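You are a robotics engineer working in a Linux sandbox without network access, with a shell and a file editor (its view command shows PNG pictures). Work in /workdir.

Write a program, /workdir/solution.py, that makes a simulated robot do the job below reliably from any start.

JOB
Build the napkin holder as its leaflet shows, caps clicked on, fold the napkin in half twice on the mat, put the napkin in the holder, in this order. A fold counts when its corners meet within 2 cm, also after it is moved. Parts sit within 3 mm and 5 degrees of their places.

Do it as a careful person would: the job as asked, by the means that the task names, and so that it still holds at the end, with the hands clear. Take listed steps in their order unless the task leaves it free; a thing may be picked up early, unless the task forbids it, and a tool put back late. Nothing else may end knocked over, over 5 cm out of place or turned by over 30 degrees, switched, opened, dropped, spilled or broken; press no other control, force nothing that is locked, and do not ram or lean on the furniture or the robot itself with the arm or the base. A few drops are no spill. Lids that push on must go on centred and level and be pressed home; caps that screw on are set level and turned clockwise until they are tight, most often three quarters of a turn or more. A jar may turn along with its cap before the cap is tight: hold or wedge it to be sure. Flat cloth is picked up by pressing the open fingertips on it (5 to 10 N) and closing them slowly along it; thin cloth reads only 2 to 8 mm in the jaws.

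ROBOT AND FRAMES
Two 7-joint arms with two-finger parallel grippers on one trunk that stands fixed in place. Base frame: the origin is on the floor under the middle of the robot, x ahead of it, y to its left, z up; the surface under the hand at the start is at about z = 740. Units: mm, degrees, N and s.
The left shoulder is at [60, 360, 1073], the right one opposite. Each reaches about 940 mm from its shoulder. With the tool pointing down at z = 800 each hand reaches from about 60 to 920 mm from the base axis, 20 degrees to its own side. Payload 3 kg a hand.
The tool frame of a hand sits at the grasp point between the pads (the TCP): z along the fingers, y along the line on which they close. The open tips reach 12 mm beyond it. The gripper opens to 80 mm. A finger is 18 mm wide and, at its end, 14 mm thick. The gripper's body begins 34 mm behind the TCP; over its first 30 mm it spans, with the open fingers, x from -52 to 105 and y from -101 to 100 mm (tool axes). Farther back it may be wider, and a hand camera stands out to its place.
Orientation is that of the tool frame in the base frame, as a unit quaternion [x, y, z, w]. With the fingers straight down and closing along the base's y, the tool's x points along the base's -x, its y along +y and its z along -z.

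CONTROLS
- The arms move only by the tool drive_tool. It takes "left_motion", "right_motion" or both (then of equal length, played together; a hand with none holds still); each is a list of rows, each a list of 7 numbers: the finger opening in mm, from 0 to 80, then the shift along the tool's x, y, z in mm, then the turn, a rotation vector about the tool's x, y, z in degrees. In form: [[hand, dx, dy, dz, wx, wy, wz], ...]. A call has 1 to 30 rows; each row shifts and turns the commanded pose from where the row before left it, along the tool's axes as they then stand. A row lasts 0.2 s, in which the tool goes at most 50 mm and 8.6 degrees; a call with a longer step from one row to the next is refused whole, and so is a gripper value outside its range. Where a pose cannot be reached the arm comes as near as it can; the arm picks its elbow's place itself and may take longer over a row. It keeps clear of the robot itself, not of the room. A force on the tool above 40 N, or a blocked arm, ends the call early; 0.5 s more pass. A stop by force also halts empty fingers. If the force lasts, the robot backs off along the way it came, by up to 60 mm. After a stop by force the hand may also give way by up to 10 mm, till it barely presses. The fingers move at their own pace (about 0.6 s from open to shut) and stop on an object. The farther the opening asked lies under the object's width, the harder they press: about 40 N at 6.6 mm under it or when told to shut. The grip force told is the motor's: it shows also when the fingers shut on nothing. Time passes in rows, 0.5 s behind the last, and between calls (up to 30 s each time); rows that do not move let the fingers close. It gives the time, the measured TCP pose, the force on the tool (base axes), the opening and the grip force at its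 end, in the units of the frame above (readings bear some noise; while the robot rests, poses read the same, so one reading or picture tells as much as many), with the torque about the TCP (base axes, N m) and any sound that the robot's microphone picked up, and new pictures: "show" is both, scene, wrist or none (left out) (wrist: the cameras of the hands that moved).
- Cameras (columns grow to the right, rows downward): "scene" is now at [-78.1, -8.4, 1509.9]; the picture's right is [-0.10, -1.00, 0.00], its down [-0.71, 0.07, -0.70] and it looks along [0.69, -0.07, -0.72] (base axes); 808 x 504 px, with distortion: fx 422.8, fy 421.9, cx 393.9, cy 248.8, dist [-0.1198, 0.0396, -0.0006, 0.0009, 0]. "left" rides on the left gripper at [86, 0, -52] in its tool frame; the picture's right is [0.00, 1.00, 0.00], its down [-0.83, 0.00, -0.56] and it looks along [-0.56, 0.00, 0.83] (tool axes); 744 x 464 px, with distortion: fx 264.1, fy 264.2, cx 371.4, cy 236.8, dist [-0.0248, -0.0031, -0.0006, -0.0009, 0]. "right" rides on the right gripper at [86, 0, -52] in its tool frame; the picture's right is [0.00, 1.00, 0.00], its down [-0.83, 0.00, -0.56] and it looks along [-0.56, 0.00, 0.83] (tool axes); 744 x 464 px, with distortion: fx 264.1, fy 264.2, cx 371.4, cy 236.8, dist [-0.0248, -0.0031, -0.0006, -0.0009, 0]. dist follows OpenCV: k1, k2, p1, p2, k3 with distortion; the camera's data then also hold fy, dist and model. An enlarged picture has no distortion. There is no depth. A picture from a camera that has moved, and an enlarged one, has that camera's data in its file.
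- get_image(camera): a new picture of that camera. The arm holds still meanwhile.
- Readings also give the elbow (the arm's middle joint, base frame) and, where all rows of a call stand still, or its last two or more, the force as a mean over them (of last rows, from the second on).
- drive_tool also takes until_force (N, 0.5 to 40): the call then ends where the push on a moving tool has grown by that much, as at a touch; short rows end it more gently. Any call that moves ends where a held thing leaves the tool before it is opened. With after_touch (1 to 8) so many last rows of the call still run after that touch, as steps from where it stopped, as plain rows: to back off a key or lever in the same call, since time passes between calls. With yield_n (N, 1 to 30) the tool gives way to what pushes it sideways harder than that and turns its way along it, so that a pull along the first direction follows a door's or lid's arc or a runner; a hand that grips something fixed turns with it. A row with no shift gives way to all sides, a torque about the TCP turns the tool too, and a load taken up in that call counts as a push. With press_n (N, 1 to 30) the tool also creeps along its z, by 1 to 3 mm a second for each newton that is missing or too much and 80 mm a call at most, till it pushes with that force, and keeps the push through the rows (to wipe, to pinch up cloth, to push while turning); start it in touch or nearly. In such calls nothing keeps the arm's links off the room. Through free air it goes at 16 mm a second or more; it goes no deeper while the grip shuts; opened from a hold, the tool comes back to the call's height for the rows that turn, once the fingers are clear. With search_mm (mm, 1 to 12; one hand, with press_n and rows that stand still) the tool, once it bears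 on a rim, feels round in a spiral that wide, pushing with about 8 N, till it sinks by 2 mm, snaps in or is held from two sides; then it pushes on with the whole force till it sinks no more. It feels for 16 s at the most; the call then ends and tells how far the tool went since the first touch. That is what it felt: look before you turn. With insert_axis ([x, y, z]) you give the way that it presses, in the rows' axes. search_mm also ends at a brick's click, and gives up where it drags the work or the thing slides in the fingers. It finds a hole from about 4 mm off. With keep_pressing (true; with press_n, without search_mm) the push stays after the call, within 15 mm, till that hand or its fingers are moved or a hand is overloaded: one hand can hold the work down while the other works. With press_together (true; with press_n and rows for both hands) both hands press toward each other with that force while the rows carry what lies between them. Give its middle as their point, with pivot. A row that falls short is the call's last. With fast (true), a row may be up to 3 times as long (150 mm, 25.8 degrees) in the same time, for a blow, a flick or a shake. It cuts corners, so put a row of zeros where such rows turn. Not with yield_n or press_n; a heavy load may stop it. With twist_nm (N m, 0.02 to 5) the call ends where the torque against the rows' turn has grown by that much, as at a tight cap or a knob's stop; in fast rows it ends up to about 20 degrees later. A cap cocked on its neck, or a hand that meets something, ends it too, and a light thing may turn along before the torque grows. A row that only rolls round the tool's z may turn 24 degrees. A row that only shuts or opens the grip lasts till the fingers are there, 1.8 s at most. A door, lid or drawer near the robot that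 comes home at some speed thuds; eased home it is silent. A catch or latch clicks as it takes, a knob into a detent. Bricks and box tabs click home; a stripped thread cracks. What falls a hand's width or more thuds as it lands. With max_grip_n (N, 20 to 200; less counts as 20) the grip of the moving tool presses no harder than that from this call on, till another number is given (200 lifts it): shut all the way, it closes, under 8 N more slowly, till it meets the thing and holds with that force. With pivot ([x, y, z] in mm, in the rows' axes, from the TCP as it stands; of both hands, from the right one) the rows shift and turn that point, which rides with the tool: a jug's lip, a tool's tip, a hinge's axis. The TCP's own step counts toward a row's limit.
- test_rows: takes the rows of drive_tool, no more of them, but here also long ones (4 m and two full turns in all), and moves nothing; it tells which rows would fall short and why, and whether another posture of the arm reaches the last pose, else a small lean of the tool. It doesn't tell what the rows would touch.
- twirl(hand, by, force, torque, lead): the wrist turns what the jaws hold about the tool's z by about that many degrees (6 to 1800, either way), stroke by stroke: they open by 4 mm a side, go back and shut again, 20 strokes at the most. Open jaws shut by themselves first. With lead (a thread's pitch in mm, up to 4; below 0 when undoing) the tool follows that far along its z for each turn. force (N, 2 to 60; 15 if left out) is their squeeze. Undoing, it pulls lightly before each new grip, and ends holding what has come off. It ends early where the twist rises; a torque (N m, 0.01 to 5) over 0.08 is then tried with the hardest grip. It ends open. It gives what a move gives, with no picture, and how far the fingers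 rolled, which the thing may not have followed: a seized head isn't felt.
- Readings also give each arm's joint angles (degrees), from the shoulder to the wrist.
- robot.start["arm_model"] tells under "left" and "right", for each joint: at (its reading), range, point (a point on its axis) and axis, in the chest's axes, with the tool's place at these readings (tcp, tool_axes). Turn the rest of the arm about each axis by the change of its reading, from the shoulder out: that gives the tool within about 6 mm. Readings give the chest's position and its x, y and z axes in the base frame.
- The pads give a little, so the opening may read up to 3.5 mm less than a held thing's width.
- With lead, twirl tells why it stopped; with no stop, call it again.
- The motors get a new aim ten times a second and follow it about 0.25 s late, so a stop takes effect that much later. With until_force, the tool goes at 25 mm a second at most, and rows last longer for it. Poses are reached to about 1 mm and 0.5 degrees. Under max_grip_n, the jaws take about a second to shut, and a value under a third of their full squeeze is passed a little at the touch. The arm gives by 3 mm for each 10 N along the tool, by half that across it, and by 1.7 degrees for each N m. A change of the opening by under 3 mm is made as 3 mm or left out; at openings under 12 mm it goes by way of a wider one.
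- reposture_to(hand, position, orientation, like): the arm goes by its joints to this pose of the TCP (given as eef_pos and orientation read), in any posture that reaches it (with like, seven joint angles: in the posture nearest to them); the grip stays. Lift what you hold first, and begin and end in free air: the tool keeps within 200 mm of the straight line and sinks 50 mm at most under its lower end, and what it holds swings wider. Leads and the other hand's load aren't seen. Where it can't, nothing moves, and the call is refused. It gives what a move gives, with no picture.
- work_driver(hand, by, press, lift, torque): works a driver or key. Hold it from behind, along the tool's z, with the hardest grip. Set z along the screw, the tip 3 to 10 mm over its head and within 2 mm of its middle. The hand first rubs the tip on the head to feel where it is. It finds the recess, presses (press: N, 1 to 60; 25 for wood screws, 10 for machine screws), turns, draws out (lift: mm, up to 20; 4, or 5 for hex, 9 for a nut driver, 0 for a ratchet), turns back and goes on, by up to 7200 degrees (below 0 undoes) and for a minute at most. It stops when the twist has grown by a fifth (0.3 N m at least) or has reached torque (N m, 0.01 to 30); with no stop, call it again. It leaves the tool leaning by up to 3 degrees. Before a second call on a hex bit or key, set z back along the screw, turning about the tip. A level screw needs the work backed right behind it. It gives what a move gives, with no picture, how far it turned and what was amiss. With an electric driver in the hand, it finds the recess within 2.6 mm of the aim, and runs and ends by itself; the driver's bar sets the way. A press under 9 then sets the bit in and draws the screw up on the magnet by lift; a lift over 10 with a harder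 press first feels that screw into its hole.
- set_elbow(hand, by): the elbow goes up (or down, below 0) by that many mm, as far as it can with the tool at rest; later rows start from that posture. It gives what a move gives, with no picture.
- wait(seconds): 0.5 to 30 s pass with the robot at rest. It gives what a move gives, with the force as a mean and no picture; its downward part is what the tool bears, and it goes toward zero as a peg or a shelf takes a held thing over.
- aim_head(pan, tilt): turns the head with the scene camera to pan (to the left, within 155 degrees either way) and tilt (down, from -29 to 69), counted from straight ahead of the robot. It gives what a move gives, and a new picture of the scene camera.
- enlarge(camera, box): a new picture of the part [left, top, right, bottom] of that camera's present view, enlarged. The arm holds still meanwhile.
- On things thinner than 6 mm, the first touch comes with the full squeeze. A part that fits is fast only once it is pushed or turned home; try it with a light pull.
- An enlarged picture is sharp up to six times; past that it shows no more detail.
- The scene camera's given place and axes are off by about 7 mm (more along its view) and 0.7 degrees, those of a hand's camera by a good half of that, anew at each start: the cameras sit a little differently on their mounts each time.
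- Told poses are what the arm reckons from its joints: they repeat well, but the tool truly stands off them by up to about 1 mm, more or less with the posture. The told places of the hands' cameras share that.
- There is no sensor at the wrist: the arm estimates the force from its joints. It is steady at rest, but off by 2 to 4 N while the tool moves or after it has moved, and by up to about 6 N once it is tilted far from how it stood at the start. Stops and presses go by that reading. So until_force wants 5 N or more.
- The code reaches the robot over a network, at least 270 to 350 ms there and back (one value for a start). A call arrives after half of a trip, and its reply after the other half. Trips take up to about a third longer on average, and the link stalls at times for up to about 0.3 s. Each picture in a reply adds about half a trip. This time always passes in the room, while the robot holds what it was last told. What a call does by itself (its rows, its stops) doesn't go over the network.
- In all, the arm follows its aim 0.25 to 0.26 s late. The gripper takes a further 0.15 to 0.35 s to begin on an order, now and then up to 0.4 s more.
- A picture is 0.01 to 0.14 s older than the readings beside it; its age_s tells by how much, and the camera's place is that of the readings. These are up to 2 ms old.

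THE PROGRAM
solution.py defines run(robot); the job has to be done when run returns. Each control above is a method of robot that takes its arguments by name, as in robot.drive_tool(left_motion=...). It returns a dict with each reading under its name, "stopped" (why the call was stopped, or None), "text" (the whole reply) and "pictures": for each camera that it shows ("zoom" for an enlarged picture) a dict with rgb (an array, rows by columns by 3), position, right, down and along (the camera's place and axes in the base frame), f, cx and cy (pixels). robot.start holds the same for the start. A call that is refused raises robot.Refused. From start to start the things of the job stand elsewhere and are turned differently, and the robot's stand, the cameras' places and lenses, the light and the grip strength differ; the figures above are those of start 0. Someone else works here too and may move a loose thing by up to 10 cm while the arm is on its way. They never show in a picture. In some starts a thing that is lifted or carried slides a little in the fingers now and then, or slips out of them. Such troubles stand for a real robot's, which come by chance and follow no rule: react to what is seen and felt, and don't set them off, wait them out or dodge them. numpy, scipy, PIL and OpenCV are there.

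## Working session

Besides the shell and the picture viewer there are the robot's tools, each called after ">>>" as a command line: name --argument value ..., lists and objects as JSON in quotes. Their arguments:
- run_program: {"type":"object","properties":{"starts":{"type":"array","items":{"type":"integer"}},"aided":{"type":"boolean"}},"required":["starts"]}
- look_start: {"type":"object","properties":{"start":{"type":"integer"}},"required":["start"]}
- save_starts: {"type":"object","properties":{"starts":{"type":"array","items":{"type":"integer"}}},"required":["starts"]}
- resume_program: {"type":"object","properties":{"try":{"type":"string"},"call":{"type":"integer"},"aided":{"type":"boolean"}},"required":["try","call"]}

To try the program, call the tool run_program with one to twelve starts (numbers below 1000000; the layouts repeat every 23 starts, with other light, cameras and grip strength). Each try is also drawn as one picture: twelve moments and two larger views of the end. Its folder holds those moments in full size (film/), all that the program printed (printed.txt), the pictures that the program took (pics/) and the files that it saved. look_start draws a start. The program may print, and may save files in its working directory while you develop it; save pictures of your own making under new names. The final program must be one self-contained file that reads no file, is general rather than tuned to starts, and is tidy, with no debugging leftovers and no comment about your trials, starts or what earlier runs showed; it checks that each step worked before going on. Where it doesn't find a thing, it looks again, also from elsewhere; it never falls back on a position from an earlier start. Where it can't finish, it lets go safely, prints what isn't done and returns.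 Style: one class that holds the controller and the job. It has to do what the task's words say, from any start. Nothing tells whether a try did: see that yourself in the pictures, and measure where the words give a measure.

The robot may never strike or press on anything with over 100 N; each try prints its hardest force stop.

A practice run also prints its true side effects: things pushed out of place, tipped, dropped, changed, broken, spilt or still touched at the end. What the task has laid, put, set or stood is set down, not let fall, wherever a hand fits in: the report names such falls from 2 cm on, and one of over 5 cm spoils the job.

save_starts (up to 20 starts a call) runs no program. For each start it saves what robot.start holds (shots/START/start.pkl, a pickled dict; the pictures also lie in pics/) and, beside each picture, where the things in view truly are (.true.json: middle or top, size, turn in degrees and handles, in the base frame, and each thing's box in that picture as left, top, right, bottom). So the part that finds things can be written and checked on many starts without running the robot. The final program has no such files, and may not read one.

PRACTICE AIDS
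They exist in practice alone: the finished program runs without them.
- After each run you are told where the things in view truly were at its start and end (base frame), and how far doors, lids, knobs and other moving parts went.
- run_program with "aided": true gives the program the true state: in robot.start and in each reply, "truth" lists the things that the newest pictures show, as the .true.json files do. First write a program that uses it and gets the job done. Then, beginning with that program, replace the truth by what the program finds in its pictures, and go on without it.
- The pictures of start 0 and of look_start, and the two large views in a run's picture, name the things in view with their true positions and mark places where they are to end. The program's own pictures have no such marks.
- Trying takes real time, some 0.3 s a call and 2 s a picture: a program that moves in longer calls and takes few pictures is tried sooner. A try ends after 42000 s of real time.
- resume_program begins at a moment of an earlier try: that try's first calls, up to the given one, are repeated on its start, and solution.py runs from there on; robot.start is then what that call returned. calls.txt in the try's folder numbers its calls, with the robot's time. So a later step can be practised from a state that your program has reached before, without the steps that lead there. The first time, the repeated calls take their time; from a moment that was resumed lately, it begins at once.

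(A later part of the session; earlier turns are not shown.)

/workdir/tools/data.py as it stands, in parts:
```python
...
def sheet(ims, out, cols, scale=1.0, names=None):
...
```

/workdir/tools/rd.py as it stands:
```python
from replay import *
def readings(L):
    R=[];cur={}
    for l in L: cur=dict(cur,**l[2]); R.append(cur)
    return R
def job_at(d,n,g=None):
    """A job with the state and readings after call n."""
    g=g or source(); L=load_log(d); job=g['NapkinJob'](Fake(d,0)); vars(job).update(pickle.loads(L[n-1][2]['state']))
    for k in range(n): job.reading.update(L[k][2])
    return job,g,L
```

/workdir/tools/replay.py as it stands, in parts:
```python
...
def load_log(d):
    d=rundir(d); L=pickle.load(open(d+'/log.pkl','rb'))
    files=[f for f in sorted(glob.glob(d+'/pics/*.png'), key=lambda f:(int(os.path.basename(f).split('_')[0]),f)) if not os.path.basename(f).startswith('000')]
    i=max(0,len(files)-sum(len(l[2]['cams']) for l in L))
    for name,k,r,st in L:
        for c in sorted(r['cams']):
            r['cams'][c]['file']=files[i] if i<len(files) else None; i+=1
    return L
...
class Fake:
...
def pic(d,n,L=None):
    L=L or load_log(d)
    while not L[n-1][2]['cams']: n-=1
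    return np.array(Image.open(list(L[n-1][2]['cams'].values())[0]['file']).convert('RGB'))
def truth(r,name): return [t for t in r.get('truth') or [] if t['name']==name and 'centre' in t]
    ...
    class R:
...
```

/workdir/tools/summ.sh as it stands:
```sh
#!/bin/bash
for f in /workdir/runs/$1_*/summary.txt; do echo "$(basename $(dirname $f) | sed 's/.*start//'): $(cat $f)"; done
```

>>> run_program --starts '[64,68,69,70]' --aided true

```text
start 64: the program ran to its end; ended at 815 s after 387 calls; force stops 0; side effects: none; picture: runs/185_start64/film.png
truly, at the start (base frame, mm): holder middle [610.0, -100.0, 768.0], turned -88.0 degrees; snowflake panel middle [564.0, -292.0, 764.0], turned 3.0 degrees; lettered panel middle [566.0, -328.0, 764.0], turned 3.0 degrees; snowflake panel middle [568.0, -364.0, 764.0], turned 3.0 degrees; lettered panel middle [570.0, -400.0, 764.0], turned 3.0 degrees; snow cap middle [768.0, -99.0, 750.0], turned -75.0 degrees; snow cap middle [806.0, -148.0, 750.0], turned -164.0 degrees; snow cap middle [722.0, -349.0, 750.0], turned -90.0 degrees; snow cap middle [786.0, -252.0, 750.0], turned -52.0 degrees; napkin middle [680.0, 281.0, 741.0], its own corners [[533.0, 466.0, 741.0], [493.0, 135.0, 741.0], [828.0, 101.0, 741.0], [865.0, 418.0, 741.0]], 98% lying open; mat top [710.0, 260.0, 740.0], turned 90.0 degrees; holder top [610.0, -100.0, 748.0], turned 92.0 degrees; panel rest middle [567.0, -346.0, 748.0], turned -87.0 degrees; long snowflake arm middle [585.0, -472.0, 746.0], turned -3.0 degrees; long snowflake arm middle [585.0, -538.0, 746.0], turned 1.0 degrees; long snowflake arm middle [735.0, -472.0, 746.0], turned 3.0 degrees
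truly, at the end (base frame, mm): holder middle [607.0, -107.0, 768.0], turned -86.0 degrees; snowflake panel middle [600.0, 3.0, 768.0], turned 4.0 degrees; lettered panel middle [497.0, -114.0, 768.0], turned 94.0 degrees; snowflake panel middle [614.0, -217.0, 768.0], turned 4.0 degrees; lettered panel middle [717.0, -101.0, 768.0], turned 94.0 degrees; snow cap middle [723.0, -210.0, 799.0], turned -60.0 degrees; snow cap middle [504.0, -224.0, 798.0], turned 32.0 degrees; snow cap middle [710.0, 9.0, 798.0], turned -31.0 degrees; snow cap middle [490.0, -4.0, 798.0], turned -8.0 degrees; napkin middle [615.0, -107.0, 752.0], its own corners [[628.0, -29.0, 767.0], [687.0, -20.0, 749.0], [693.0, -25.0, 750.0], [665.0, -28.0, 782.0]], 26% lying open; mat top [710.0, 260.0, 740.0], turned 90.0 degrees; holder top [607.0, -107.0, 748.0], turned 94.0 degrees; star ornament pack middle [550.0, 760.0, 778.0], turned -90.0 degrees; long snowflake arm middle [585.0, -670.0, 746.0], turned 3.0 degrees; long snowflake arm middle [585.0, -604.0, 746.0], turned -2.0 degrees; snowflake ornament pack middle [650.0, 760.0, 778.0], turned -84.0 degrees
a move was stopped: stopped in row 4 (right hand): the held thing left the tool; the commanded pose is now the measured one
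the cap doesn't click on
calls 387 time 815

start 68: the program ran to its end; ended at 757 s after 395 calls; force stops 0; side effects: plaid napkin is still touched; picture: runs/185_start68/film.png
truly, at the start (base frame, mm): holder middle [552.0, 14.0, 768.0], turned -90.0 degrees; snowflake panel middle [624.0, -185.0, 764.0], turned 7.0 degrees; lettered panel middle [628.0, -221.0, 764.0], turned 7.0 degrees; snowflake panel middle [632.0, -257.0, 764.0], turned 7.0 degrees; lettered panel middle [637.0, -292.0, 764.0], turned 7.0 degrees; snow cap middle [754.0, 8.0, 750.0], turned -136.0 degrees; snow cap middle [736.0, -58.0, 750.0], turned 61.0 degrees; snow cap middle [788.0, -141.0, 750.0], turned -112.0 degrees; snow cap middle [807.0, -232.0, 750.0], turned 27.0 degrees; napkin middle [719.0, 405.0, 741.0], its own corners [[491.0, 471.0, 741.0], [652.0, 180.0, 741.0], [943.0, 346.0, 741.0], [791.0, 623.0, 741.0]], 98% lying open; mat top [710.0, 360.0, 740.0], turned 90.0 degrees; holder top [552.0, 14.0, 748.0], turned 90.0 degrees; panel rest middle [630.0, -239.0, 748.0], turned -83.0 degrees; long snowflake arm middle [585.0, -372.0, 746.0], turned -3.0 degrees; long snowflake arm middle [585.0, -438.0, 746.0], turned 1.0 degrees; long snowflake arm middle [735.0, -372.0, 746.0], turned 3.0 degrees
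truly, at the end (base frame, mm): holder middle [548.0, 8.0, 768.0], turned -90.0 degrees; snowflake panel middle [549.0, 119.0, 768.0], turned 0.0 degrees; lettered panel middle [659.0, 8.0, 768.0], turned 90.0 degrees; snowflake panel middle [549.0, -101.0, 768.0], turned 0.0 degrees; lettered panel middle [439.0, 9.0, 768.0], turned 90.0 degrees; snow cap middle [659.0, 118.0, 798.0], turned 29.0 degrees; snow cap middle [439.0, 119.0, 798.0], turned 105.0 degrees; snow cap middle [438.0, -101.0, 798.0], turned -97.0 degrees; snow cap middle [658.0, -102.0, 798.0], turned 55.0 degrees; napkin middle [507.0, -698.0, 913.0], its own corners [[432.0, -695.0, 857.0], [431.0, -694.0, 862.0], [450.0, -663.0, 865.0], [437.0, -701.0, 872.0]], 9% lying open; mat top [710.0, 360.0, 740.0], turned 90.0 degrees; holder top [548.0, 8.0, 748.0], turned 90.0 degrees; star ornament pack middle [550.0, 860.0, 778.0], turned -90.0 degrees; long snowflake arm middle [585.0, -570.0, 746.0], turned 3.0 degrees; snowflake ornament pack middle [650.0, 860.0, 778.0], turned -84.0 degrees; long snowflake arm middle [585.0, -504.0, 746.0], turned -2.0 degrees
a move was stopped: stopped in row 4 (left hand): the held thing left the tool; the commanded pose is now the measured one
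the napkin isn't found
the napkin isn't found
the napkin isn't found
the napkin isn't found
the napkin isn't found
Not finished: the napkin isn't found
calls 395 time 756

start 69: the program ran to its end; ended at 519 s after 309 calls; force stops 0; side effects: none; picture: runs/185_start69/film.png
truly, at the start (base frame, mm): holder middle [559.0, -224.0, 768.0], turned -90.0 degrees; snowflake panel middle [542.0, -397.0, 764.0], turned -5.0 degrees; lettered panel middle [539.0, -433.0, 764.0], turned -5.0 degrees; snowflake panel middle [536.0, -469.0, 764.0], turned -5.0 degrees; lettered panel middle [533.0, -505.0, 764.0], turned -5.0 degrees; snow cap middle [799.0, -343.0, 750.0], turned -120.0 degrees; snow cap middle [808.0, -161.0, 750.0], turned -72.0 degrees; snow cap middle [744.0, -294.0, 750.0], turned -70.0 degrees; snow cap middle [723.0, -126.0, 750.0], turned 54.0 degrees; napkin middle [725.0, 180.0, 741.0], its own corners [[540.0, 328.0, 741.0], [576.0, -4.0, 741.0], [910.0, 40.0, 741.0], [874.0, 356.0, 741.0]], 98% lying open; mat top [710.0, 110.0, 740.0], turned 90.0 degrees; holder top [559.0, -224.0, 748.0], turned 90.0 degrees; panel rest middle [537.0, -451.0, 748.0], turned -95.0 degrees; long snowflake arm middle [585.0, -622.0, 746.0], turned -3.0 degrees
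truly, at the end (base frame, mm): holder middle [556.0, -227.0, 768.0], turned -90.0 degrees; snowflake panel middle [555.0, -337.0, 768.0], turned 0.0 degrees; lettered panel middle [445.0, -226.0, 768.0], turned 90.0 degrees; snowflake panel middle [557.0, -117.0, 768.0], turned -1.0 degrees; lettered panel middle [666.0, -228.0, 768.0], turned 90.0 degrees; snow cap middle [667.0, -118.0, 798.0], turned -104.0 degrees; snow cap middle [557.0, -229.0, 758.0], turned 33.0 degrees; snow cap middle [447.0, -116.0, 798.0], turned -41.0 degrees; snow cap middle [665.0, -338.0, 799.0], turned 39.0 degrees; napkin middle [725.0, 180.0, 741.0], its own corners [[540.0, 328.0, 741.0], [576.0, -4.0, 741.0], [910.0, 40.0, 741.0], [874.0, 356.0, 741.0]], 98% lying open; mat top [710.0, 110.0, 740.0], turned 90.0 degrees; holder top [556.0, -227.0, 748.0], turned 90.0 degrees; star ornament pack middle [550.0, 610.0, 778.0], turned -90.0 degrees; long snowflake arm middle [585.0, -688.0, 746.0], turned 1.0 degrees; long snowflake arm middle [585.0, -754.0, 746.0], turned -2.0 degrees; long snowflake arm middle [585.0, -622.0, 746.0], turned -3.0 degrees
the cap doesn't click on
the cap doesn't go over its peg
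the cap isn't where it was
Not finished: the cap isn't where it was
calls 309 time 519

start 70: the program ran to its end; ended at 667 s after 306 calls; force stops 0; side effects: none; picture: runs/185_start70/film.png
truly, at the start (base frame, mm): holder middle [623.0, 5.0, 768.0], turned -85.0 degrees; snowflake panel middle [591.0, -191.0, 764.0], turned -7.0 degrees; lettered panel middle [587.0, -227.0, 764.0], turned -7.0 degrees; snowflake panel middle [582.0, -263.0, 764.0], turned -7.0 degrees; lettered panel middle [578.0, -299.0, 764.0], turned -7.0 degrees; snow cap middle [791.0, -140.0, 750.0], turned -171.0 degrees; snow cap middle [801.0, 12.0, 750.0], turned -178.0 degrees; snow cap middle [788.0, -36.0, 750.0], turned -100.0 degrees; snow cap middle [792.0, -245.0, 750.0], turned 100.0 degrees; napkin middle [692.0, 365.0, 741.0], its own corners [[490.0, 489.0, 741.0], [567.0, 164.0, 741.0], [893.0, 248.0, 741.0], [818.0, 558.0, 741.0]], 98% lying open; mat top [710.0, 360.0, 740.0], turned 90.0 degrees; holder top [623.0, 5.0, 748.0], turned 95.0 degrees; panel rest middle [584.0, -245.0, 748.0], turned -97.0 degrees; long snowflake arm middle [585.0, -372.0, 746.0], turned -3.0 degrees; long snowflake arm middle [585.0, -438.0, 746.0], turned 1.0 degrees; long snowflake arm middle [735.0, -372.0, 746.0], turned 3.0 degrees
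truly, at the end (base frame, mm): holder middle [619.0, 1.0, 768.0], turned -85.0 degrees; snowflake panel middle [628.0, -108.0, 768.0], turned 5.0 degrees; lettered panel middle [729.0, 10.0, 768.0], turned 95.0 degrees; snowflake panel middle [610.0, 111.0, 768.0], turned 5.0 degrees; lettered panel middle [508.0, -8.0, 768.0], turned 95.0 degrees; snow cap middle [518.0, -118.0, 798.0], turned -141.0 degrees; snow cap middle [719.0, 120.0, 799.0], turned 173.0 degrees; snow cap middle [737.0, -99.0, 798.0], turned -100.0 degrees; snow cap middle [500.0, 101.0, 798.0], turned 131.0 degrees; napkin middle [629.0, 3.0, 750.0], its own corners [[718.0, -68.0, 750.0], [715.0, -72.0, 750.0], [712.0, -71.0, 749.0], [713.0, -67.0, 751.0]], 26% lying open; mat top [710.0, 360.0, 740.0], turned 90.0 degrees; holder top [619.0, 1.0, 748.0], turned 95.0 degrees; star ornament pack middle [550.0, 860.0, 778.0], turned -90.0 degrees; long snowflake arm middle [585.0, -570.0, 746.0], turned 3.0 degrees; snowflake ornament pack middle [650.0, 860.0, 778.0], turned -84.0 degrees; long snowflake arm middle [585.0, -504.0, 746.0], turned -2.0 degrees
the jaws missed the part
calls 306 time 667
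```

```bash
cd /workdir && tools/summ.sh 185
```

```text
64: !a move was stopped: stopped in row 4 (ri#79 !the panel doesn't go into its slots#96 !the panel doesn't go into its slots#115 !the panel doesn't go into its slots#134 !the panel doesn't go into its slots#153 !the cap doesn't click on#249 BUILT@273 drag pinch@301 2.3,9/2.3,7 LAID[-1,y-20] z20 e338 top11 x[151,150,147,147] | see(0.96 174x329x168x336) drag arch90 pinch@337 4.7,13/4.3,11 H[165,164,168,164] LAID[-1,y-20] z20 e7 top13 x[143,149,149,144] | see(1.00 175x169x176x168) -6 -7 take@365 4.3,13/3.9,12 H[169,165,172,168] LAID[1,y3] z19 e67 top43 x[86,146,151,123] |
68: BUILT@202 drag pinch@231 2.2,28/2.5,4 LAID[1,y-29] z20 e338 top14 x[149,150,152,151] | see(0.98 168x336x160x329) drag -5 -7 arch33 pinch@272 3.2,6/4.3,10 !a move was stopped: stopped in row 4 (le#285 !the napkin isn't found#310 !the napkin isn't found#331 !the napkin isn't found#352 !the napkin isn't found#373 !the napkin isn't found#394
69: !the cap doesn't click on#170 !the cap doesn't go over its peg#294 !the cap isn't where it was#308
70: !the jaws missed the part#163 BUILT@188 drag pinch@215 2.3,10/2.3,8 LAID[1,y-20] z20 e339 top12 x[151,148,150,152] | see(1.00 168x336x163x328) drag arch24 pinch@253 3.8,12/4.1,11 H[163,161,153,145] LAID[1,y-20] z20 e16 top14 x[153,151,138,144] | see(1.00 168x170x166x169) take@283 4.0,12/4.1,12 H[167,167,166,157] LAID[1,y4] z19 e6 top22 x[153,150,147,148] |
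```

```bash
cd /workdir && grep -E '^#(28[0-6]) ' runs/185_start68/spy.txt | cut -c1-200; grep -E '^#(37[7-9]|38[0-5]) ' runs/185_start64/spy.txt | cut -c1-160; ls runs/185_start64/film | head -20; cd tools; python - <<'EOF'
from rd import *
d='/workdir/runs/185_start64'; L=load_log(d); ims=[pic(d,len(L),L)]
d='/workdir/runs/185_start68'; L=load_log(d); R=readings(L)
for n in range(281,287): print(n,[R[n-1][h+k] for h in ('left','right') for k in ('_width','_finger_force')], [np.round(np.array(t['own_corners'])).astype(int).tolist() for t in truth(L[n-1][2],'napkin')])
ns=[n for n,l in enumerate(L,1) if l[0]=='get_image' and 268<n<290]; print(ns)
ims+=[pic(d,n,L)[150:420,172:572] for n in ns[:4]]
ims[0]=cv2.resize(ims[0],(400,270))
sheet(ims,'/workdir/v/a.png',3,1,['64']+ns[:4])
EOF
```

```text
#280 g>move_pair  l [461.5, 359.1, 763.7] w14.0 F[-2, 0, 0] r [509.2, 223.3, 763.8] w14.8 F[0, 0, -1]
#281 pinch_up>set_grip  l [461.6, 359.2, 763.7] w30.2 F[-2, 0, 0] r [509.5, 223.2, 764.1] w29.5 F[0, 0, -1]
#282 g>move_pair  l [462.3, 359.3, 763.1] w30.2 F[-2, 0, 0] r [505.3, 238.2, 763.3] w29.5 F[0, 0, 0]
#283 g>move_pair  l [462.0, 358.9, 757.6] w30.2 F[-1, 0, 1] r [505.3, 237.1, 757.6] w29.5 F[1, -2, 0]
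#284 pinch_up>clamp  l [462.0, 359.1, 757.9] w3.2 F[-1, 0, 1] r [505.0, 237.3, 757.6] w4.3 F[1, -2, 0]
#285 g>move_pair  l [461.5, 359.2, 798.3] w2.2 F[-2, 1, 0] r [504.6, 237.4, 798.2] w4.3 F[1, 0, -1] STOP stopped in row 4 (left hand): the held thing left the tool; the commanded pose is now the measu
#285    TROUBLE a move was stopped: stopped in row 4 (left hand): the held thing left the tool; the commanded pose is now the measured one
#286 fold_and_stow>rise  l [462.1, 359.7, 900.0] w2.2 F[0, 0, 0] r [504.3, 237.2, 899.1] w4.3 F[-1, -1, -1]
#377 take_crease>clamp  l [723.7, 213.3, 758.7] w4.3 F[1, 3, 2] r [672.2, 82.2, 758.4] w3.9 F[0, 2, 1]
#378 g>move_pair  l [722.8, 214.7, 993.3] w4.3 F[0, 0, 0] r [672.1, 82.7, 994.8] w3.9 F[2, 2, -3]
#379 g>move_pair  l [758.3, -27.8, 938.1] w4.3 F[0, 2, 1] r [765.5, -167.0, 937.3] w3.9 F[2, 1, 0]
#380 hung>corners_now camera=left
#381 g>lay_cloth  l [758.3, -27.9, 938.3] w4.3 F[0, 2, 1] r [765.6, -167.2, 937.1] w3.9 F[2, 0, 0]
#382 g>move_pair  l [576.3, -40.3, 767.5] w4.7 F[-1, 1, 5] r [586.2, -179.1, 766.3] w3.9 F[2, 2, 10]
#383 g>move_pair  l [542.9, -41.7, 767.4] w4.7 F[4, 1, 6] r [551.3, -181.2, 766.3] w3.9 F[1, 2, 4]
#384 lay_cloth>set_grip  l [543.0, -41.8, 767.8] w30.4 F[2, 1, -1] r [551.2, -181.0, 766.4] w30.0 F[0, 1, 0]
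#385 stow>rise  l [542.6, -40.7, 866.5] w30.4 F[0, 2, 1] r [552.4, -181.7, 867.7] w30.0 F[0, 2, 0]
00_0s.png
01_30s.png
02_51s.png
03_94s.png
04_148s.png
05_212s.png
06_270s.png
07_383s.png
08_528s.png
09_649s.png
10_724s.png
11_815s.png
281 [30.2, 0.1, 29.5, 0.0] [[[654, 276, 741], [370, 172, 741], [370, 171, 742], [647, 274, 742]]]
282 [30.2, 0.1, 29.5, 0.1] [[[654, 276, 741], [370, 172, 741], [370, 171, 742], [647, 274, 742]]]
283 [30.2, 0.2, 29.5, 0.0] [[[654, 276, 741], [370, 172, 741], [370, 171, 742], [647, 274, 742]]]
284 [3.2, 6.2, 4.3, 10.6] [[[654, 274, 741], [368, 175, 741], [368, 174, 742], [647, 273, 742]]]
285 [2.2, 2.6, 4.3, 9.7] [[[638, 270, 741], [382, 179, 741], [382, 178, 742], [631, 268, 742]]]
286 [2.2, 2.9, 4.3, 10.3] [[[543, 237, 741], [477, 218, 741], [477, 215, 741], [537, 236, 746]]]
[269, 271, 272, 277]
```

View /workdir/v/a.png

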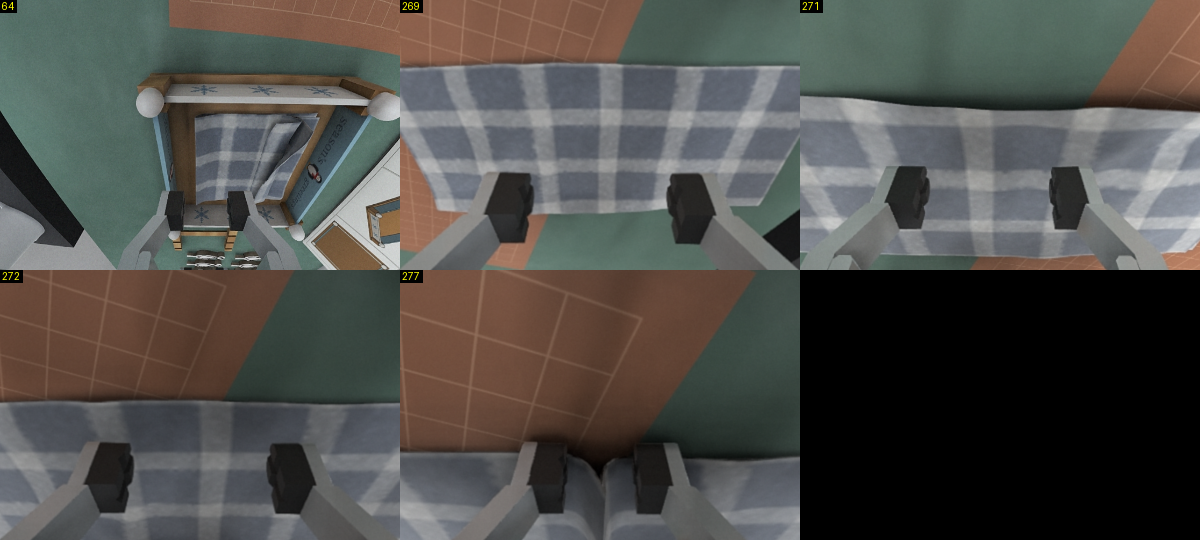

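```bash
cd /workdir; ls; wc src/*.py; cat src/00_head.py src/10_geo.py src/20_cam.py src/25_models.py
```

```text
__pycache__
dev
dev.sh
mk.sh
pics
runs
shots
solution.py
src
src_old1
start0
tools
v
   37   321  1888 src/00_head.py
  126   476  3659 src/10_geo.py
   91   535  3977 src/20_cam.py
  232  1558 11789 src/25_models.py
  187  1280 10140 src/27_find.py
  138   834  6109 src/28_arm.py
  335  1805 16619 src/30_job.py
  198  1171 10382 src/32_build.py
  302  2118 18039 src/34_napkin.py
   13    18   289 src/39_run.py
 1659 10116 82891 total
"""Builds the napkin holder, folds the napkin twice on the mat and lays it in the holder."""
import functools
import itertools

import cv2
import numpy as np
from scipy import ndimage
from scipy.spatial.transform import Rotation

HANDS = ('left', 'right')
SIDE = {'left': 1, 'right': -1}
DOWN = np.diag([-1.0, 1.0, -1.0])
TABLE, TABLE_FRONT, MAT_HALF = 740.0, 285.0, 205.0

# The kit, in mm. Heights count from the underside of each part.
BASE_HALF, FLOOR, POST_AT, POST_HALF, POST_TOP, PEG_TOP = 123.0, 8.0, 110.1, 12.0, 48.0, 56.0
PANEL_HALF, PANEL_THICK, PANEL_HIGH, RACK_FLOOR = 103.0, 6.0, 39.0, 4.0
CAP_RADIUS, CAP_SIDE, CAP_HIGH = 10.8, 11.0, 20.0

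# Colours as (log R/B, log G*G/(R*B)), once the camera's cast is taken out.
COLOURS = {'table': (-0.09, 0.31), 'wood': (0.61, 0.17), 'mat': (0.60, -0.08),
           'blue': (-0.27, 0.13), 'white': (0.05, 0.01), 'check': (-0.18, -0.09)}

# The arms: limits of reach and wrist turn, and heights of the TCP.
MOST_STRETCH, MOST_TWIST = 705.0, 146.0
TRAVEL, HOVER = 900.0, 835.0

# The napkin is held this far inside its sides. On the open side of its first fold, the fingertips take the lower
# layer along only at the very edge; then they hold it farther in. A crease is taken this deep.
INSET, AT_EDGE, OPEN_INSET, CREASE_DEPTH = 17.0, -3.0, 12.0, 11.0

# The hands lay the hanging napkin down along a path of (ahead, height). It starts shallow, so that the free edges
# trail instead of tucking under; in the holder they trail over the far wall. The cloth then covers SPAN ahead.
# Four layers are drawn even: on the mat by a sweep of the open fingers, in the holder by a low drag at the end.
MAT_PATH = ((255, 178), (238, 161), (180, 145), (140, 124), (92, 86), (34, 32), (0, 20))
HOLDER_PATH = ((215, 190), (165, 166), (122, 128), (88, 84), (56, 40), (34, 16), (3, 16), (0, 19))
SPAN, SWEEP = (-15, 152), ((0, 22.5), (-35, 22.5))


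# ---------------------------------------------------------------- geometry

def vec(*values):
    return np.array(values, float)


def at(point, z):
    """The place above or below a point at height z."""
    return vec(point[0], point[1], z)


def norm(v):
    return np.sqrt(np.square(v).sum(-1))


def unit(v):
    return v / np.maximum(norm(v), 1e-9)[..., None]


def heading(degrees):
    """The level unit vector that points at this angle."""
    return vec(np.cos(np.radians(degrees)), np.sin(np.radians(degrees)), 0)


def bearing(v):
    return np.degrees(np.arctan2(v[1], v[0]))


def wrap(degrees, period=360):
    return (degrees + period / 2) % period - period / 2


def turn(rotvec):
    return cv2.Rodrigues(np.radians(vec(*rotvec)))[0]


def rotvec_of(axes):
    return np.degrees(Rotation.from_matrix(axes).as_rotvec())


def spin(degrees):
    c, s, _ = heading(degrees)
    return np.array([[c, -s, 0], [s, c, 0], [0, 0, 1]])


def frame(origin, axes=np.eye(3)):
    """A 4 x 4 pose."""
    pose = np.eye(4)
    pose[:3, :3], pose[:3, 3] = axes, origin
    return pose


def inverse(pose):
    return frame(-pose[:3, :3].T @ pose[:3, 3], pose[:3, :3].T)


def apply(pose, points):
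    return np.asarray(points, float) @ pose[:3, :3].T + pose[:3, 3]


def nudged(pose, step):
    """The pose, shifted by step[:3] and turned by step[3:] in its own axes."""
    return pose @ frame(step[:3], turn(step[3:]))


def yaw_of(pose):
    return bearing(pose[:, 0])


def tool(point, yaw, lean=0.0, toward=0.0):
    """A tool pose with the fingers down. At yaw 0 the camera is on the robot's side;
    the fingers lean by `lean` degrees toward the bearing `toward`."""
    return frame(point, turn(lean * heading(toward - 90)) @ spin(yaw) @ DOWN)


def yaw_and_lean(pose):
    """Splits a tool pose's orientation into its yaw and the rotation vector of its lean."""
    axis = vec(pose[1, 2], -pose[0, 2], 0)
    lean = unit(axis) * np.degrees(np.arctan2(norm(axis), -pose[2, 2]))
    return yaw_of(turn(-lean) @ pose[:3, :3] @ DOWN), lean


def shifted(pose, shift):
    return frame(pose[:3, 3] + shift, pose[:3, :3])


def raised(pose, z):
    return frame(at(pose[:3, 3], z), pose[:3, :3])


def slide(middle, shift, angle):
    """Motions that shift a thing and turn it about its middle, from none to the whole in eight steps."""
    return [frame(middle + shift * t, spin(angle * t)) @ frame(-middle) for t in np.linspace(0, 1, 9)]


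def box(pose, x, y, z):
    """A box that spans these intervals in the given frame: its middle's pose and half sizes."""
    spans = np.array([x, y, z], float)
    return pose @ frame(spans.mean(1)), np.abs(spans[:, 1] - spans[:, 0]) / 2


def moved_boxes(pose, boxes):
    return [(pose @ middle, half) for middle, half in boxes]


def distance_to_boxes(boxes, points):
    """Signed distance from each point to the nearest box."""
    nearest = np.full(len(points), np.inf)
    for middle, half in boxes:
        excess = np.abs((points - middle[:3, 3]) @ middle[:3, :3]) - half
        nearest = np.minimum(nearest, norm(np.maximum(excess, 0)) + np.minimum(excess.max(1), 0))
    return nearest


def hidden(boxes, eye, points):
    """Whether a box stands between the eye and each point."""
    blocked = np.zeros(len(points), bool)
    for middle, half in boxes:
        start = (eye - middle[:3, 3]) @ middle[:3, :3]
        ray = (points - eye) @ middle[:3, :3] + 1e-9
        one, other = (-half - start) / ray, (half - start) / ray
        enter, leave = np.minimum(one, other).max(1), np.maximum(one, other).min(1)
        blocked |= (enter < leave) & (enter < 1) & (leave > 0)
    return blocked


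# ---------------------------------------------------------------- pictures

def camera_pose(picture):
    axes = np.c_[picture['right'], picture['down'], picture['along']]
    return frame(picture['position'], Rotation.from_matrix(axes).as_matrix())


def project(view, points, camera=None):
    """Pixels of base-frame points; points outside the lens's field get pixels far off."""
    local = apply(inverse(view['camera'] if camera is None else camera), points)
    depth = np.maximum(local[..., 2], 1e-3)
    x, y = local[..., 0] / depth, local[..., 1] / depth
    r2 = np.minimum(x * x + y * y, 4.0)
    k1, k2, p1, p2, k3 = view.get('dist', np.zeros(5))
    radial = 1 + r2 * (k1 + r2 * (k2 + r2 * k3))
    u = x * radial + 2 * p1 * x * y + p2 * (r2 + 2 * x * x)
    v = y * radial + 2 * p2 * x * y + p1 * (r2 + 2 * y * y)
    pixels = np.stack([view['f'] * u + view['cx'], view.get('fy', view['f']) * v + view['cy']], -1) - 0.5
    return np.where(r2[..., None] < 4.0, pixels, -1e4)


def inside(view, pixels, margin=0):
    height, width = view['rgb'].shape[:2]
    return ((pixels >= margin) & (pixels <= vec(width - 1, height - 1) - margin)).all(-1)


def sample(image, pixels):
    """Bilinear samples of an image at a two-dimensional array of pixels."""
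    return cv2.remap(image, pixels.astype(np.float32), None, cv2.INTER_LINEAR, borderMode=cv2.BORDER_REPLICATE)


def tints(rgb):
    """Per pixel: log R/B, log G*G/(R*B) and the log of the brightness."""
    red, green, blue = cv2.split(np.log(cv2.GaussianBlur(rgb.astype(np.float32), (0, 0), 0.7) + 4))
    return cv2.merge([red - blue, 2 * green - red - blue, (red + green + blue) / 3])


def colour_cast(tint, cast):
    """Improves a guess of the camera's colour cast by the table's colour, if enough of it shows."""
    colours = tint[::4, ::4, :2].reshape(-1, 2) - COLOURS['table']
    for radius in (0.25, 0.12, 0.08):
        table = norm((colours - cast) * (1, 1.6)) < radius
        if table.mean() < 0.08:
            break
        cast = np.median(colours[table], axis=0)
    return cast


def has_colour(tint, *names):
    """Where the nearest of the known colours is one of these."""
    distances = np.stack([norm(tint[..., :2] - np.float32(c)) for c in COLOURS.values()], -1)
    return np.isin(distances.argmin(-1), [list(COLOURS).index(name) for name in names])


def plan(view, z, middle, half, step):
    """The view as seen from straight above, for things at height z:
    the places of its cells, their tints, and which of them the camera sees."""
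    xs, ys = (np.arange(m - h, m + h, step) for m, h in zip(middle, np.broadcast_to(half, 2)))
    places = np.stack(np.broadcast_arrays(xs[:, None], ys[None], z), -1)
    pixels = project(view, places)
    seen = inside(view, pixels, 2) & (sample(view['covered'], pixels) < 0.5)
    return places, sample(view['tint'], pixels), seen


def masked(view, boxes):
    """The view without the part of the picture that these boxes fill."""
    mask = view['covered'].copy()
    grid = np.array(list(itertools.product(np.linspace(-1, 1, 9), repeat=3)))
    for middle, half in boxes:
        pixels = project(view, apply(middle, grid * half))
        pixels = pixels[pixels[:, 0] > -1e4]
        if len(pixels):
            cv2.fillConvexPoly(mask, cv2.convexHull(pixels.astype(np.int32)), 1)
    return dict(view, covered=mask)


def peaks(score, least, apart):
    """Indices of the local maxima above a threshold, best first."""
    found = np.argwhere((score == ndimage.maximum_filter(score, 5)) & (score > least))
    kept = []
    for index in sorted(map(tuple, found), key=lambda i: -score[i]):
        if all(norm(np.subtract(index, other)) > apart for other in kept):
            kept.append(index)
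    return kept


def distinct(poses, apart):
    """The poses without those that lie close to an earlier one."""
    return [pose for k, pose in enumerate(poses) if all(norm(pose[:2, 3] - other[:2, 3]) > apart for other in poses[:k])]


# ---------------------------------------------------------------- shapes

def finger_boxes(opening):
    gap = opening / 2
    return [box(np.eye(4), x, (side * gap, side * (gap + thick)), z) for side in (1, -1)
            for x, thick, z in (((-9, 9), 14, (2, 12)), ((-10, 10), 20, (-13, 2)), ((-11, 11), 26, (-34, -13)))]


def hand_boxes(opening):
    """Fingers, body, camera and wrist in the tool's frame."""
    origin = np.eye(4)
    camera = frame((90, 0, -63), turn((0, -34, 0)))
    return finger_boxes(opening) + [
        box(origin, (-22, 22), (-101, 101), (-60, -34)), box(origin, (-32, 32), (-104, 104), (-100, -60)),
        box(origin, (-52, 0), (-18, 18), (-80, -41)), box(camera, (-15, 15), (-22, 22), (-14, 14)),
        box(origin, (0, 85), (-15, 15), (-95, -62)), box(origin, (-46, 46), (-46, 46), (-260, -100))]


def grown(boxes, margin):
    return [(middle, half + margin) for middle, half in boxes]


def post_frame(corner):
    """A post's place on the holder, with x and y pointing outward."""
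    return frame((0, 0, 0), spin(90 * corner)) @ frame((POST_AT, POST_AT, 0))


def slot_frame(side):
    """Where a seated panel stands on the holder, with x along it."""
    return frame((0, 0, 0), spin(90 * side)) @ frame((POST_AT, 0, FLOOR), spin(90))


def prism_edges(pose, corners, bottom, top):
    ring = list(zip(corners, corners[1:] + corners[:1]))
    edges = [((*a, z), (*b, z)) for a, b in ring for z in (bottom, top)] + [((*a, bottom), (*a, top)) for a in corners]
    return [apply(pose, edge) for edge in edges]


def rectangle(x, y):
    return [(x, y), (-x, y), (-x, -y), (x, -y)]


def panel_box(pose):
    return box(pose, (-PANEL_HALF, PANEL_HALF), (-PANEL_THICK / 2, PANEL_THICK / 2), (0, PANEL_HIGH))


def cap_box(pose):
    return box(pose, (-CAP_RADIUS, CAP_RADIUS), (-CAP_RADIUS, CAP_RADIUS), (0, CAP_HIGH))


def cap_frame(corner):
    return post_frame(corner) @ frame((0, 0, POST_TOP))


def holder_boxes():
    boxes = [box(np.eye(4), (-BASE_HALF, BASE_HALF), (-BASE_HALF, BASE_HALF), (0, FLOOR))]
    for corner in range(4):
        boxes += [box(post_frame(corner), x, y, (0, POST_TOP)) for x, y in (
            ((-6, 12), (-6, 12)), ((-12, 0), (3.5, 12)), ((3.5, 12), (-12, 0)), ((-12, -3.5), (-12, -3.5)))]
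        boxes.append(box(post_frame(corner), (-2.7, 2.7), (-2.7, 2.7), (0, PEG_TOP)))
    return boxes


def edge_outline(edges, solids, covers=()):
    """An outline function for straight edges: eye -> visible points and their directions."""
    points, directions = [], []
    for a, b in edges:
        length = norm(b - a)
        count = max(1, round(length ** 0.7 / 1.3))
        points += [a + (b - a) * t for t in np.linspace(1.5, length - 1.5, count + 2)[1:-1] / length]
        directions += [unit(b - a)] * count
    points, directions = np.array(points), np.array(directions)
    blockers = grown(solids, -0.15) + list(covers)

    def outline(eye):
        visible = ~hidden(blockers, eye, points)
        return points[visible], directions[visible]
    return outline


def holder_outline(sides=(), corners=()):
    """The holder's edges that show with panels on these sides and caps on these corners."""
    post = [(12, 12), (-12, 12), (-12, 3.5), (-6, 3.5), (-6, -3.5), (-12, -3.5),
            (-12, -12), (-3.5, -12), (-3.5, -6), (3.5, -6), (3.5, -12), (12, -12)]
    edges, inner = [], POST_AT - POST_HALF
    for k in range(4):
        edges += [edge for edge in prism_edges(post_frame(k), post, FLOOR, POST_TOP) if edge[:, 2].max() > FLOOR]
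        side = frame((0, 0, 0), spin(90 * k))
        edges += [apply(side, [(BASE_HALF, -half, z), (BASE_HALF, half, z)]) for half, z in ((BASE_HALF, 0), (inner, FLOOR))]
    covers = grown([panel_box(slot_frame(k)) for k in sides], 0.7) + [cap_box(cap_frame(k)) for k in corners]
    return edge_outline(edges, holder_boxes(), covers)


def panel_outline(whole=False):
    """The edges of a panel's top face, or of all of it; the short ones count four times."""
    edges = prism_edges(np.eye(4), rectangle(PANEL_HALF, PANEL_THICK / 2), 0, PANEL_HIGH)
    edges = [edge for edge in edges if whole or edge[:, 2].min() > 0]
    return edge_outline(edges + [edge for edge in edges if norm(edge[1] - edge[0]) < 10] * 3, [panel_box(np.eye(4))])


def pad_outline(opening):
    """The tip and the back of the dark pads, on the camera's side of the fingers."""
    edges = []
    for side in (1, -1):
        corner = vec(8.9, side * (opening / 2 + 9.3), 9.2)
        edges += [np.array([corner, corner - (0, 0, 14)]), np.array([corner, corner - (0, side * 9, 0)])] * 6
    return edge_outline(edges, [])


def cap_outline(eye):
    """A cap's silhouette: a short cylinder under a dome."""
    rings = [(CAP_RADIUS, z) for z in np.linspace(0, CAP_SIDE, 5)[:-1]]
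    rings += [(CAP_RADIUS * c, CAP_SIDE + (CAP_HIGH - CAP_SIDE) * s) for c, s, _ in map(heading, range(0, 91, 6))]
    circle = np.array([heading(a) for a in range(0, 360, 6)])
    points = np.concatenate([circle * radius + (0, 0, z) for radius, z in rings])
    axes = Rotation.align_vectors([unit(vec(0, 0, 10) - eye)], [(0, 0, 1)])[0].as_matrix()
    local = (points - eye) @ axes
    hull = points[cv2.convexHull(np.float32(local[:, :2] / local[:, 2:] * 1000), returnPoints=False)[:, 0]]
    hull = np.vstack([hull, hull[:1]])
    along = np.r_[0, np.cumsum(norm(np.diff(hull, axis=0)))]
    even = np.stack([np.interp(np.linspace(0, along[-1], 61)[:-1], along, hull[:, k]) for k in range(3)], -1)
    return even, unit(np.roll(even, -1, 0) - np.roll(even, 1, 0))


# ---------------------------------------------------------------- fitting shapes to pictures

def edge_profiles(view, outline, pose, reach):
    """Along the normals of a shape's visible outline: how sharply the colour changes within `reach` pixels.
    `pose` is the shape's place in the camera's frame."""
    points, directions = outline(inverse(pose)[:3, 3])
    pixels = project(view, apply(pose, points), np.eye(4))
    tangents = project(view, apply(pose, points + 0.5 * directions), np.eye(4)) - pixels
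    usable = inside(view, pixels, 4) & (norm(tangents) > 0.05) & (norm(tangents) < 10)
    usable[usable] = view['covered'][tuple(np.round(pixels[usable, ::-1]).astype(int).T)] < 0.5
    points, pixels, tangents = points[usable], pixels[usable], unit(tangents[usable])
    normals = tangents[:, ::-1] * (1, -1)
    offsets = np.arange(-reach, reach + 0.1, 0.5)
    if not len(points):
        return points, pixels, normals, offsets, np.zeros((0, len(offsets)))
    lines = pixels[:, None] + normals[:, None] * np.r_[-reach - 0.5, offsets, reach + 0.5][:, None]
    colours = sum(sample(view['smooth'], lines + tangents[:, None] * k) for k in (-1, 0, 1)) / 3
    return points, pixels, normals, offsets, norm(colours[:, 2:] - colours[:, :-2])


def normal_shifts(view, place, params, points, normals):
    """How far each point moves along its normal, in pixels, per unit of each parameter."""
    here = project(view, apply(place(view, params), points), np.eye(4))
    return np.stack([((project(view, apply(place(view, params + step), points), np.eye(4)) - here) * normals).sum(1) / 0.01
                     for step in np.eye(len(params)) * 0.01], -1)


def sweep(view, outline, place, params, spans):
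    """The best of a grid of parameters within the spans, by the edges that the outline then lies on."""
    points, _, normals, offsets, edges = edge_profiles(view, outline, place(view, params), 40)
    if len(points) < 10:
        return params
    edges = ndimage.maximum_filter1d(np.tanh(edges / 15), 3, axis=1)
    shifts = normal_shifts(view, place, params, points, normals)
    counts = np.clip(np.ceil(spans * np.percentile(np.abs(shifts), 80, axis=0) / 2), 0, 8).astype(int)
    grid = np.array(list(itertools.product(*(np.linspace(-s, s, 2 * n + 1) * (n > 0) for s, n in zip(spans, counts)))))
    index = np.clip(np.round((grid @ shifts.T - offsets[0]) * 2), 0, len(offsets) - 1).astype(int)
    return params + grid[edges[np.arange(len(points)), index].sum(1).argmax()]


def fit(sightings, params, prior, spread):
    """Moves outlines onto the edges in pictures. A sighting is (view, outline, place), where place(view, params)
    gives the outline's pose in the camera's frame; the parameters are expected within `spread` of `prior`.
    Returns the parameters and, for the worst sighting, the share of its outline that lies on an edge."""
    params, spread = np.array(params, float), np.array(spread, float)
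    for width in (3, 2.5, 2, 1.5, 1.2, 1, 1, 1):
        rows, targets, support = [np.diag(1 / spread)], [(prior - params) / spread], []
        for view, outline, place in sightings:
            points, _, normals, offsets, edges = edge_profiles(view, outline, place(view, params), np.ceil(2 * width) + 1)
            if len(points) < 10:
                return params, 0.0
            crest = np.zeros_like(edges)
            crest[:, 1:-1] = edges[:, 1:-1] * (edges[:, 1:-1] >= np.maximum(edges[:, :-2], edges[:, 2:]))
            best = np.clip((np.sqrt(crest) * np.exp(-(offsets / width) ** 2 / 4)).argmax(1), 1, len(offsets) - 2)
            before, top, after = (edges[np.arange(len(best)), best + k] for k in (-1, 0, 1))
            offset = offsets[best] + np.clip(0.25 * (after - before) / (2 * top - before - after + 1e-6), -0.5, 0.5)
            weight = np.clip((top - 4) / 10, 0, 1) / (1 + (2 * offset / width) ** 2)
            rows.append(normal_shifts(view, place, params, points, normals) * weight[:, None])
            targets.append(offset * weight)
            support.append(np.mean((top > 5) & (np.abs(offset) < 1.2)))
        params = params + np.linalg.lstsq(np.vstack(rows), np.concatenate(targets), rcond=None)[0]
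    return params, min(support)


def upright(params):
    """The pose of a thing that stands level: x, y, z and yaw."""
    return frame(params[:3], spin(params[3]))


def levelled(pose, z):
    return frame(at(pose[:3, 3], z), spin(yaw_of(pose)))


def track(view, outline, pose, spans, tilt=0.0):
    """Finds a thing near this pose, within these spans of x, y, z and yaw in its own axes.
    Returns its pose and the share of its outline that the picture bears out."""
    def place(view, step):
        return inverse(view['camera']) @ nudged(pose, step)
    spans = vec(*spans[:3], 0, 0, spans[3])
    step = sweep(view, outline, place, np.zeros(6), spans)
    step = sweep(view, outline, place, step, spans / 3)
    spread = spans / 2 + (0, 0, 0, tilt, tilt, 0) + 1e-3
    step, support = fit([(view, outline, place)], step, step * (1, 1, 0, 0, 0, 1), spread)
    return nudged(pose, step), support


def calibrate(view, holder, outline):
    """Where a hand's camera truly sits, from a view of the holder that also shows the pads.
    Returns the correction to the camera's pose, the holder's pose and the support."""
    def on_holder(view, params):
        return inverse(nudged(view['camera'], params[:6])) @ holder @ upright(params[6:])

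    def on_tool(view, params):
        return inverse(nudged(view['camera'], params[:6])) @ view['tool']

    def mount_for(xy):
        return np.r_[at(xy, TABLE - holder[2, 3]) @ view['camera'][:3, :3], 0, 0, 0]

    holder, _ = track(view, outline, holder, (20, 20, 16, 4))
    bare, pads = dict(view, covered=view['covered'] * 0), pad_outline(view['opening'])
    xy = sweep(bare, pads, lambda view, xy: on_tool(view, mount_for(xy)), np.zeros(2), vec(10, 10))
    params = np.r_[mount_for(xy), np.zeros(4)]
    holder = raised(shifted(holder, at(xy, 0)), TABLE)
    params, support = fit([(view, outline, on_holder), (bare, pads, on_tool)], params, np.zeros(10),
                          (4, 4, 8, 0.5, 0.5, 0.5, 20, 20, 2, 5))
    return params[:6], holder @ upright(params[6:]), support
```

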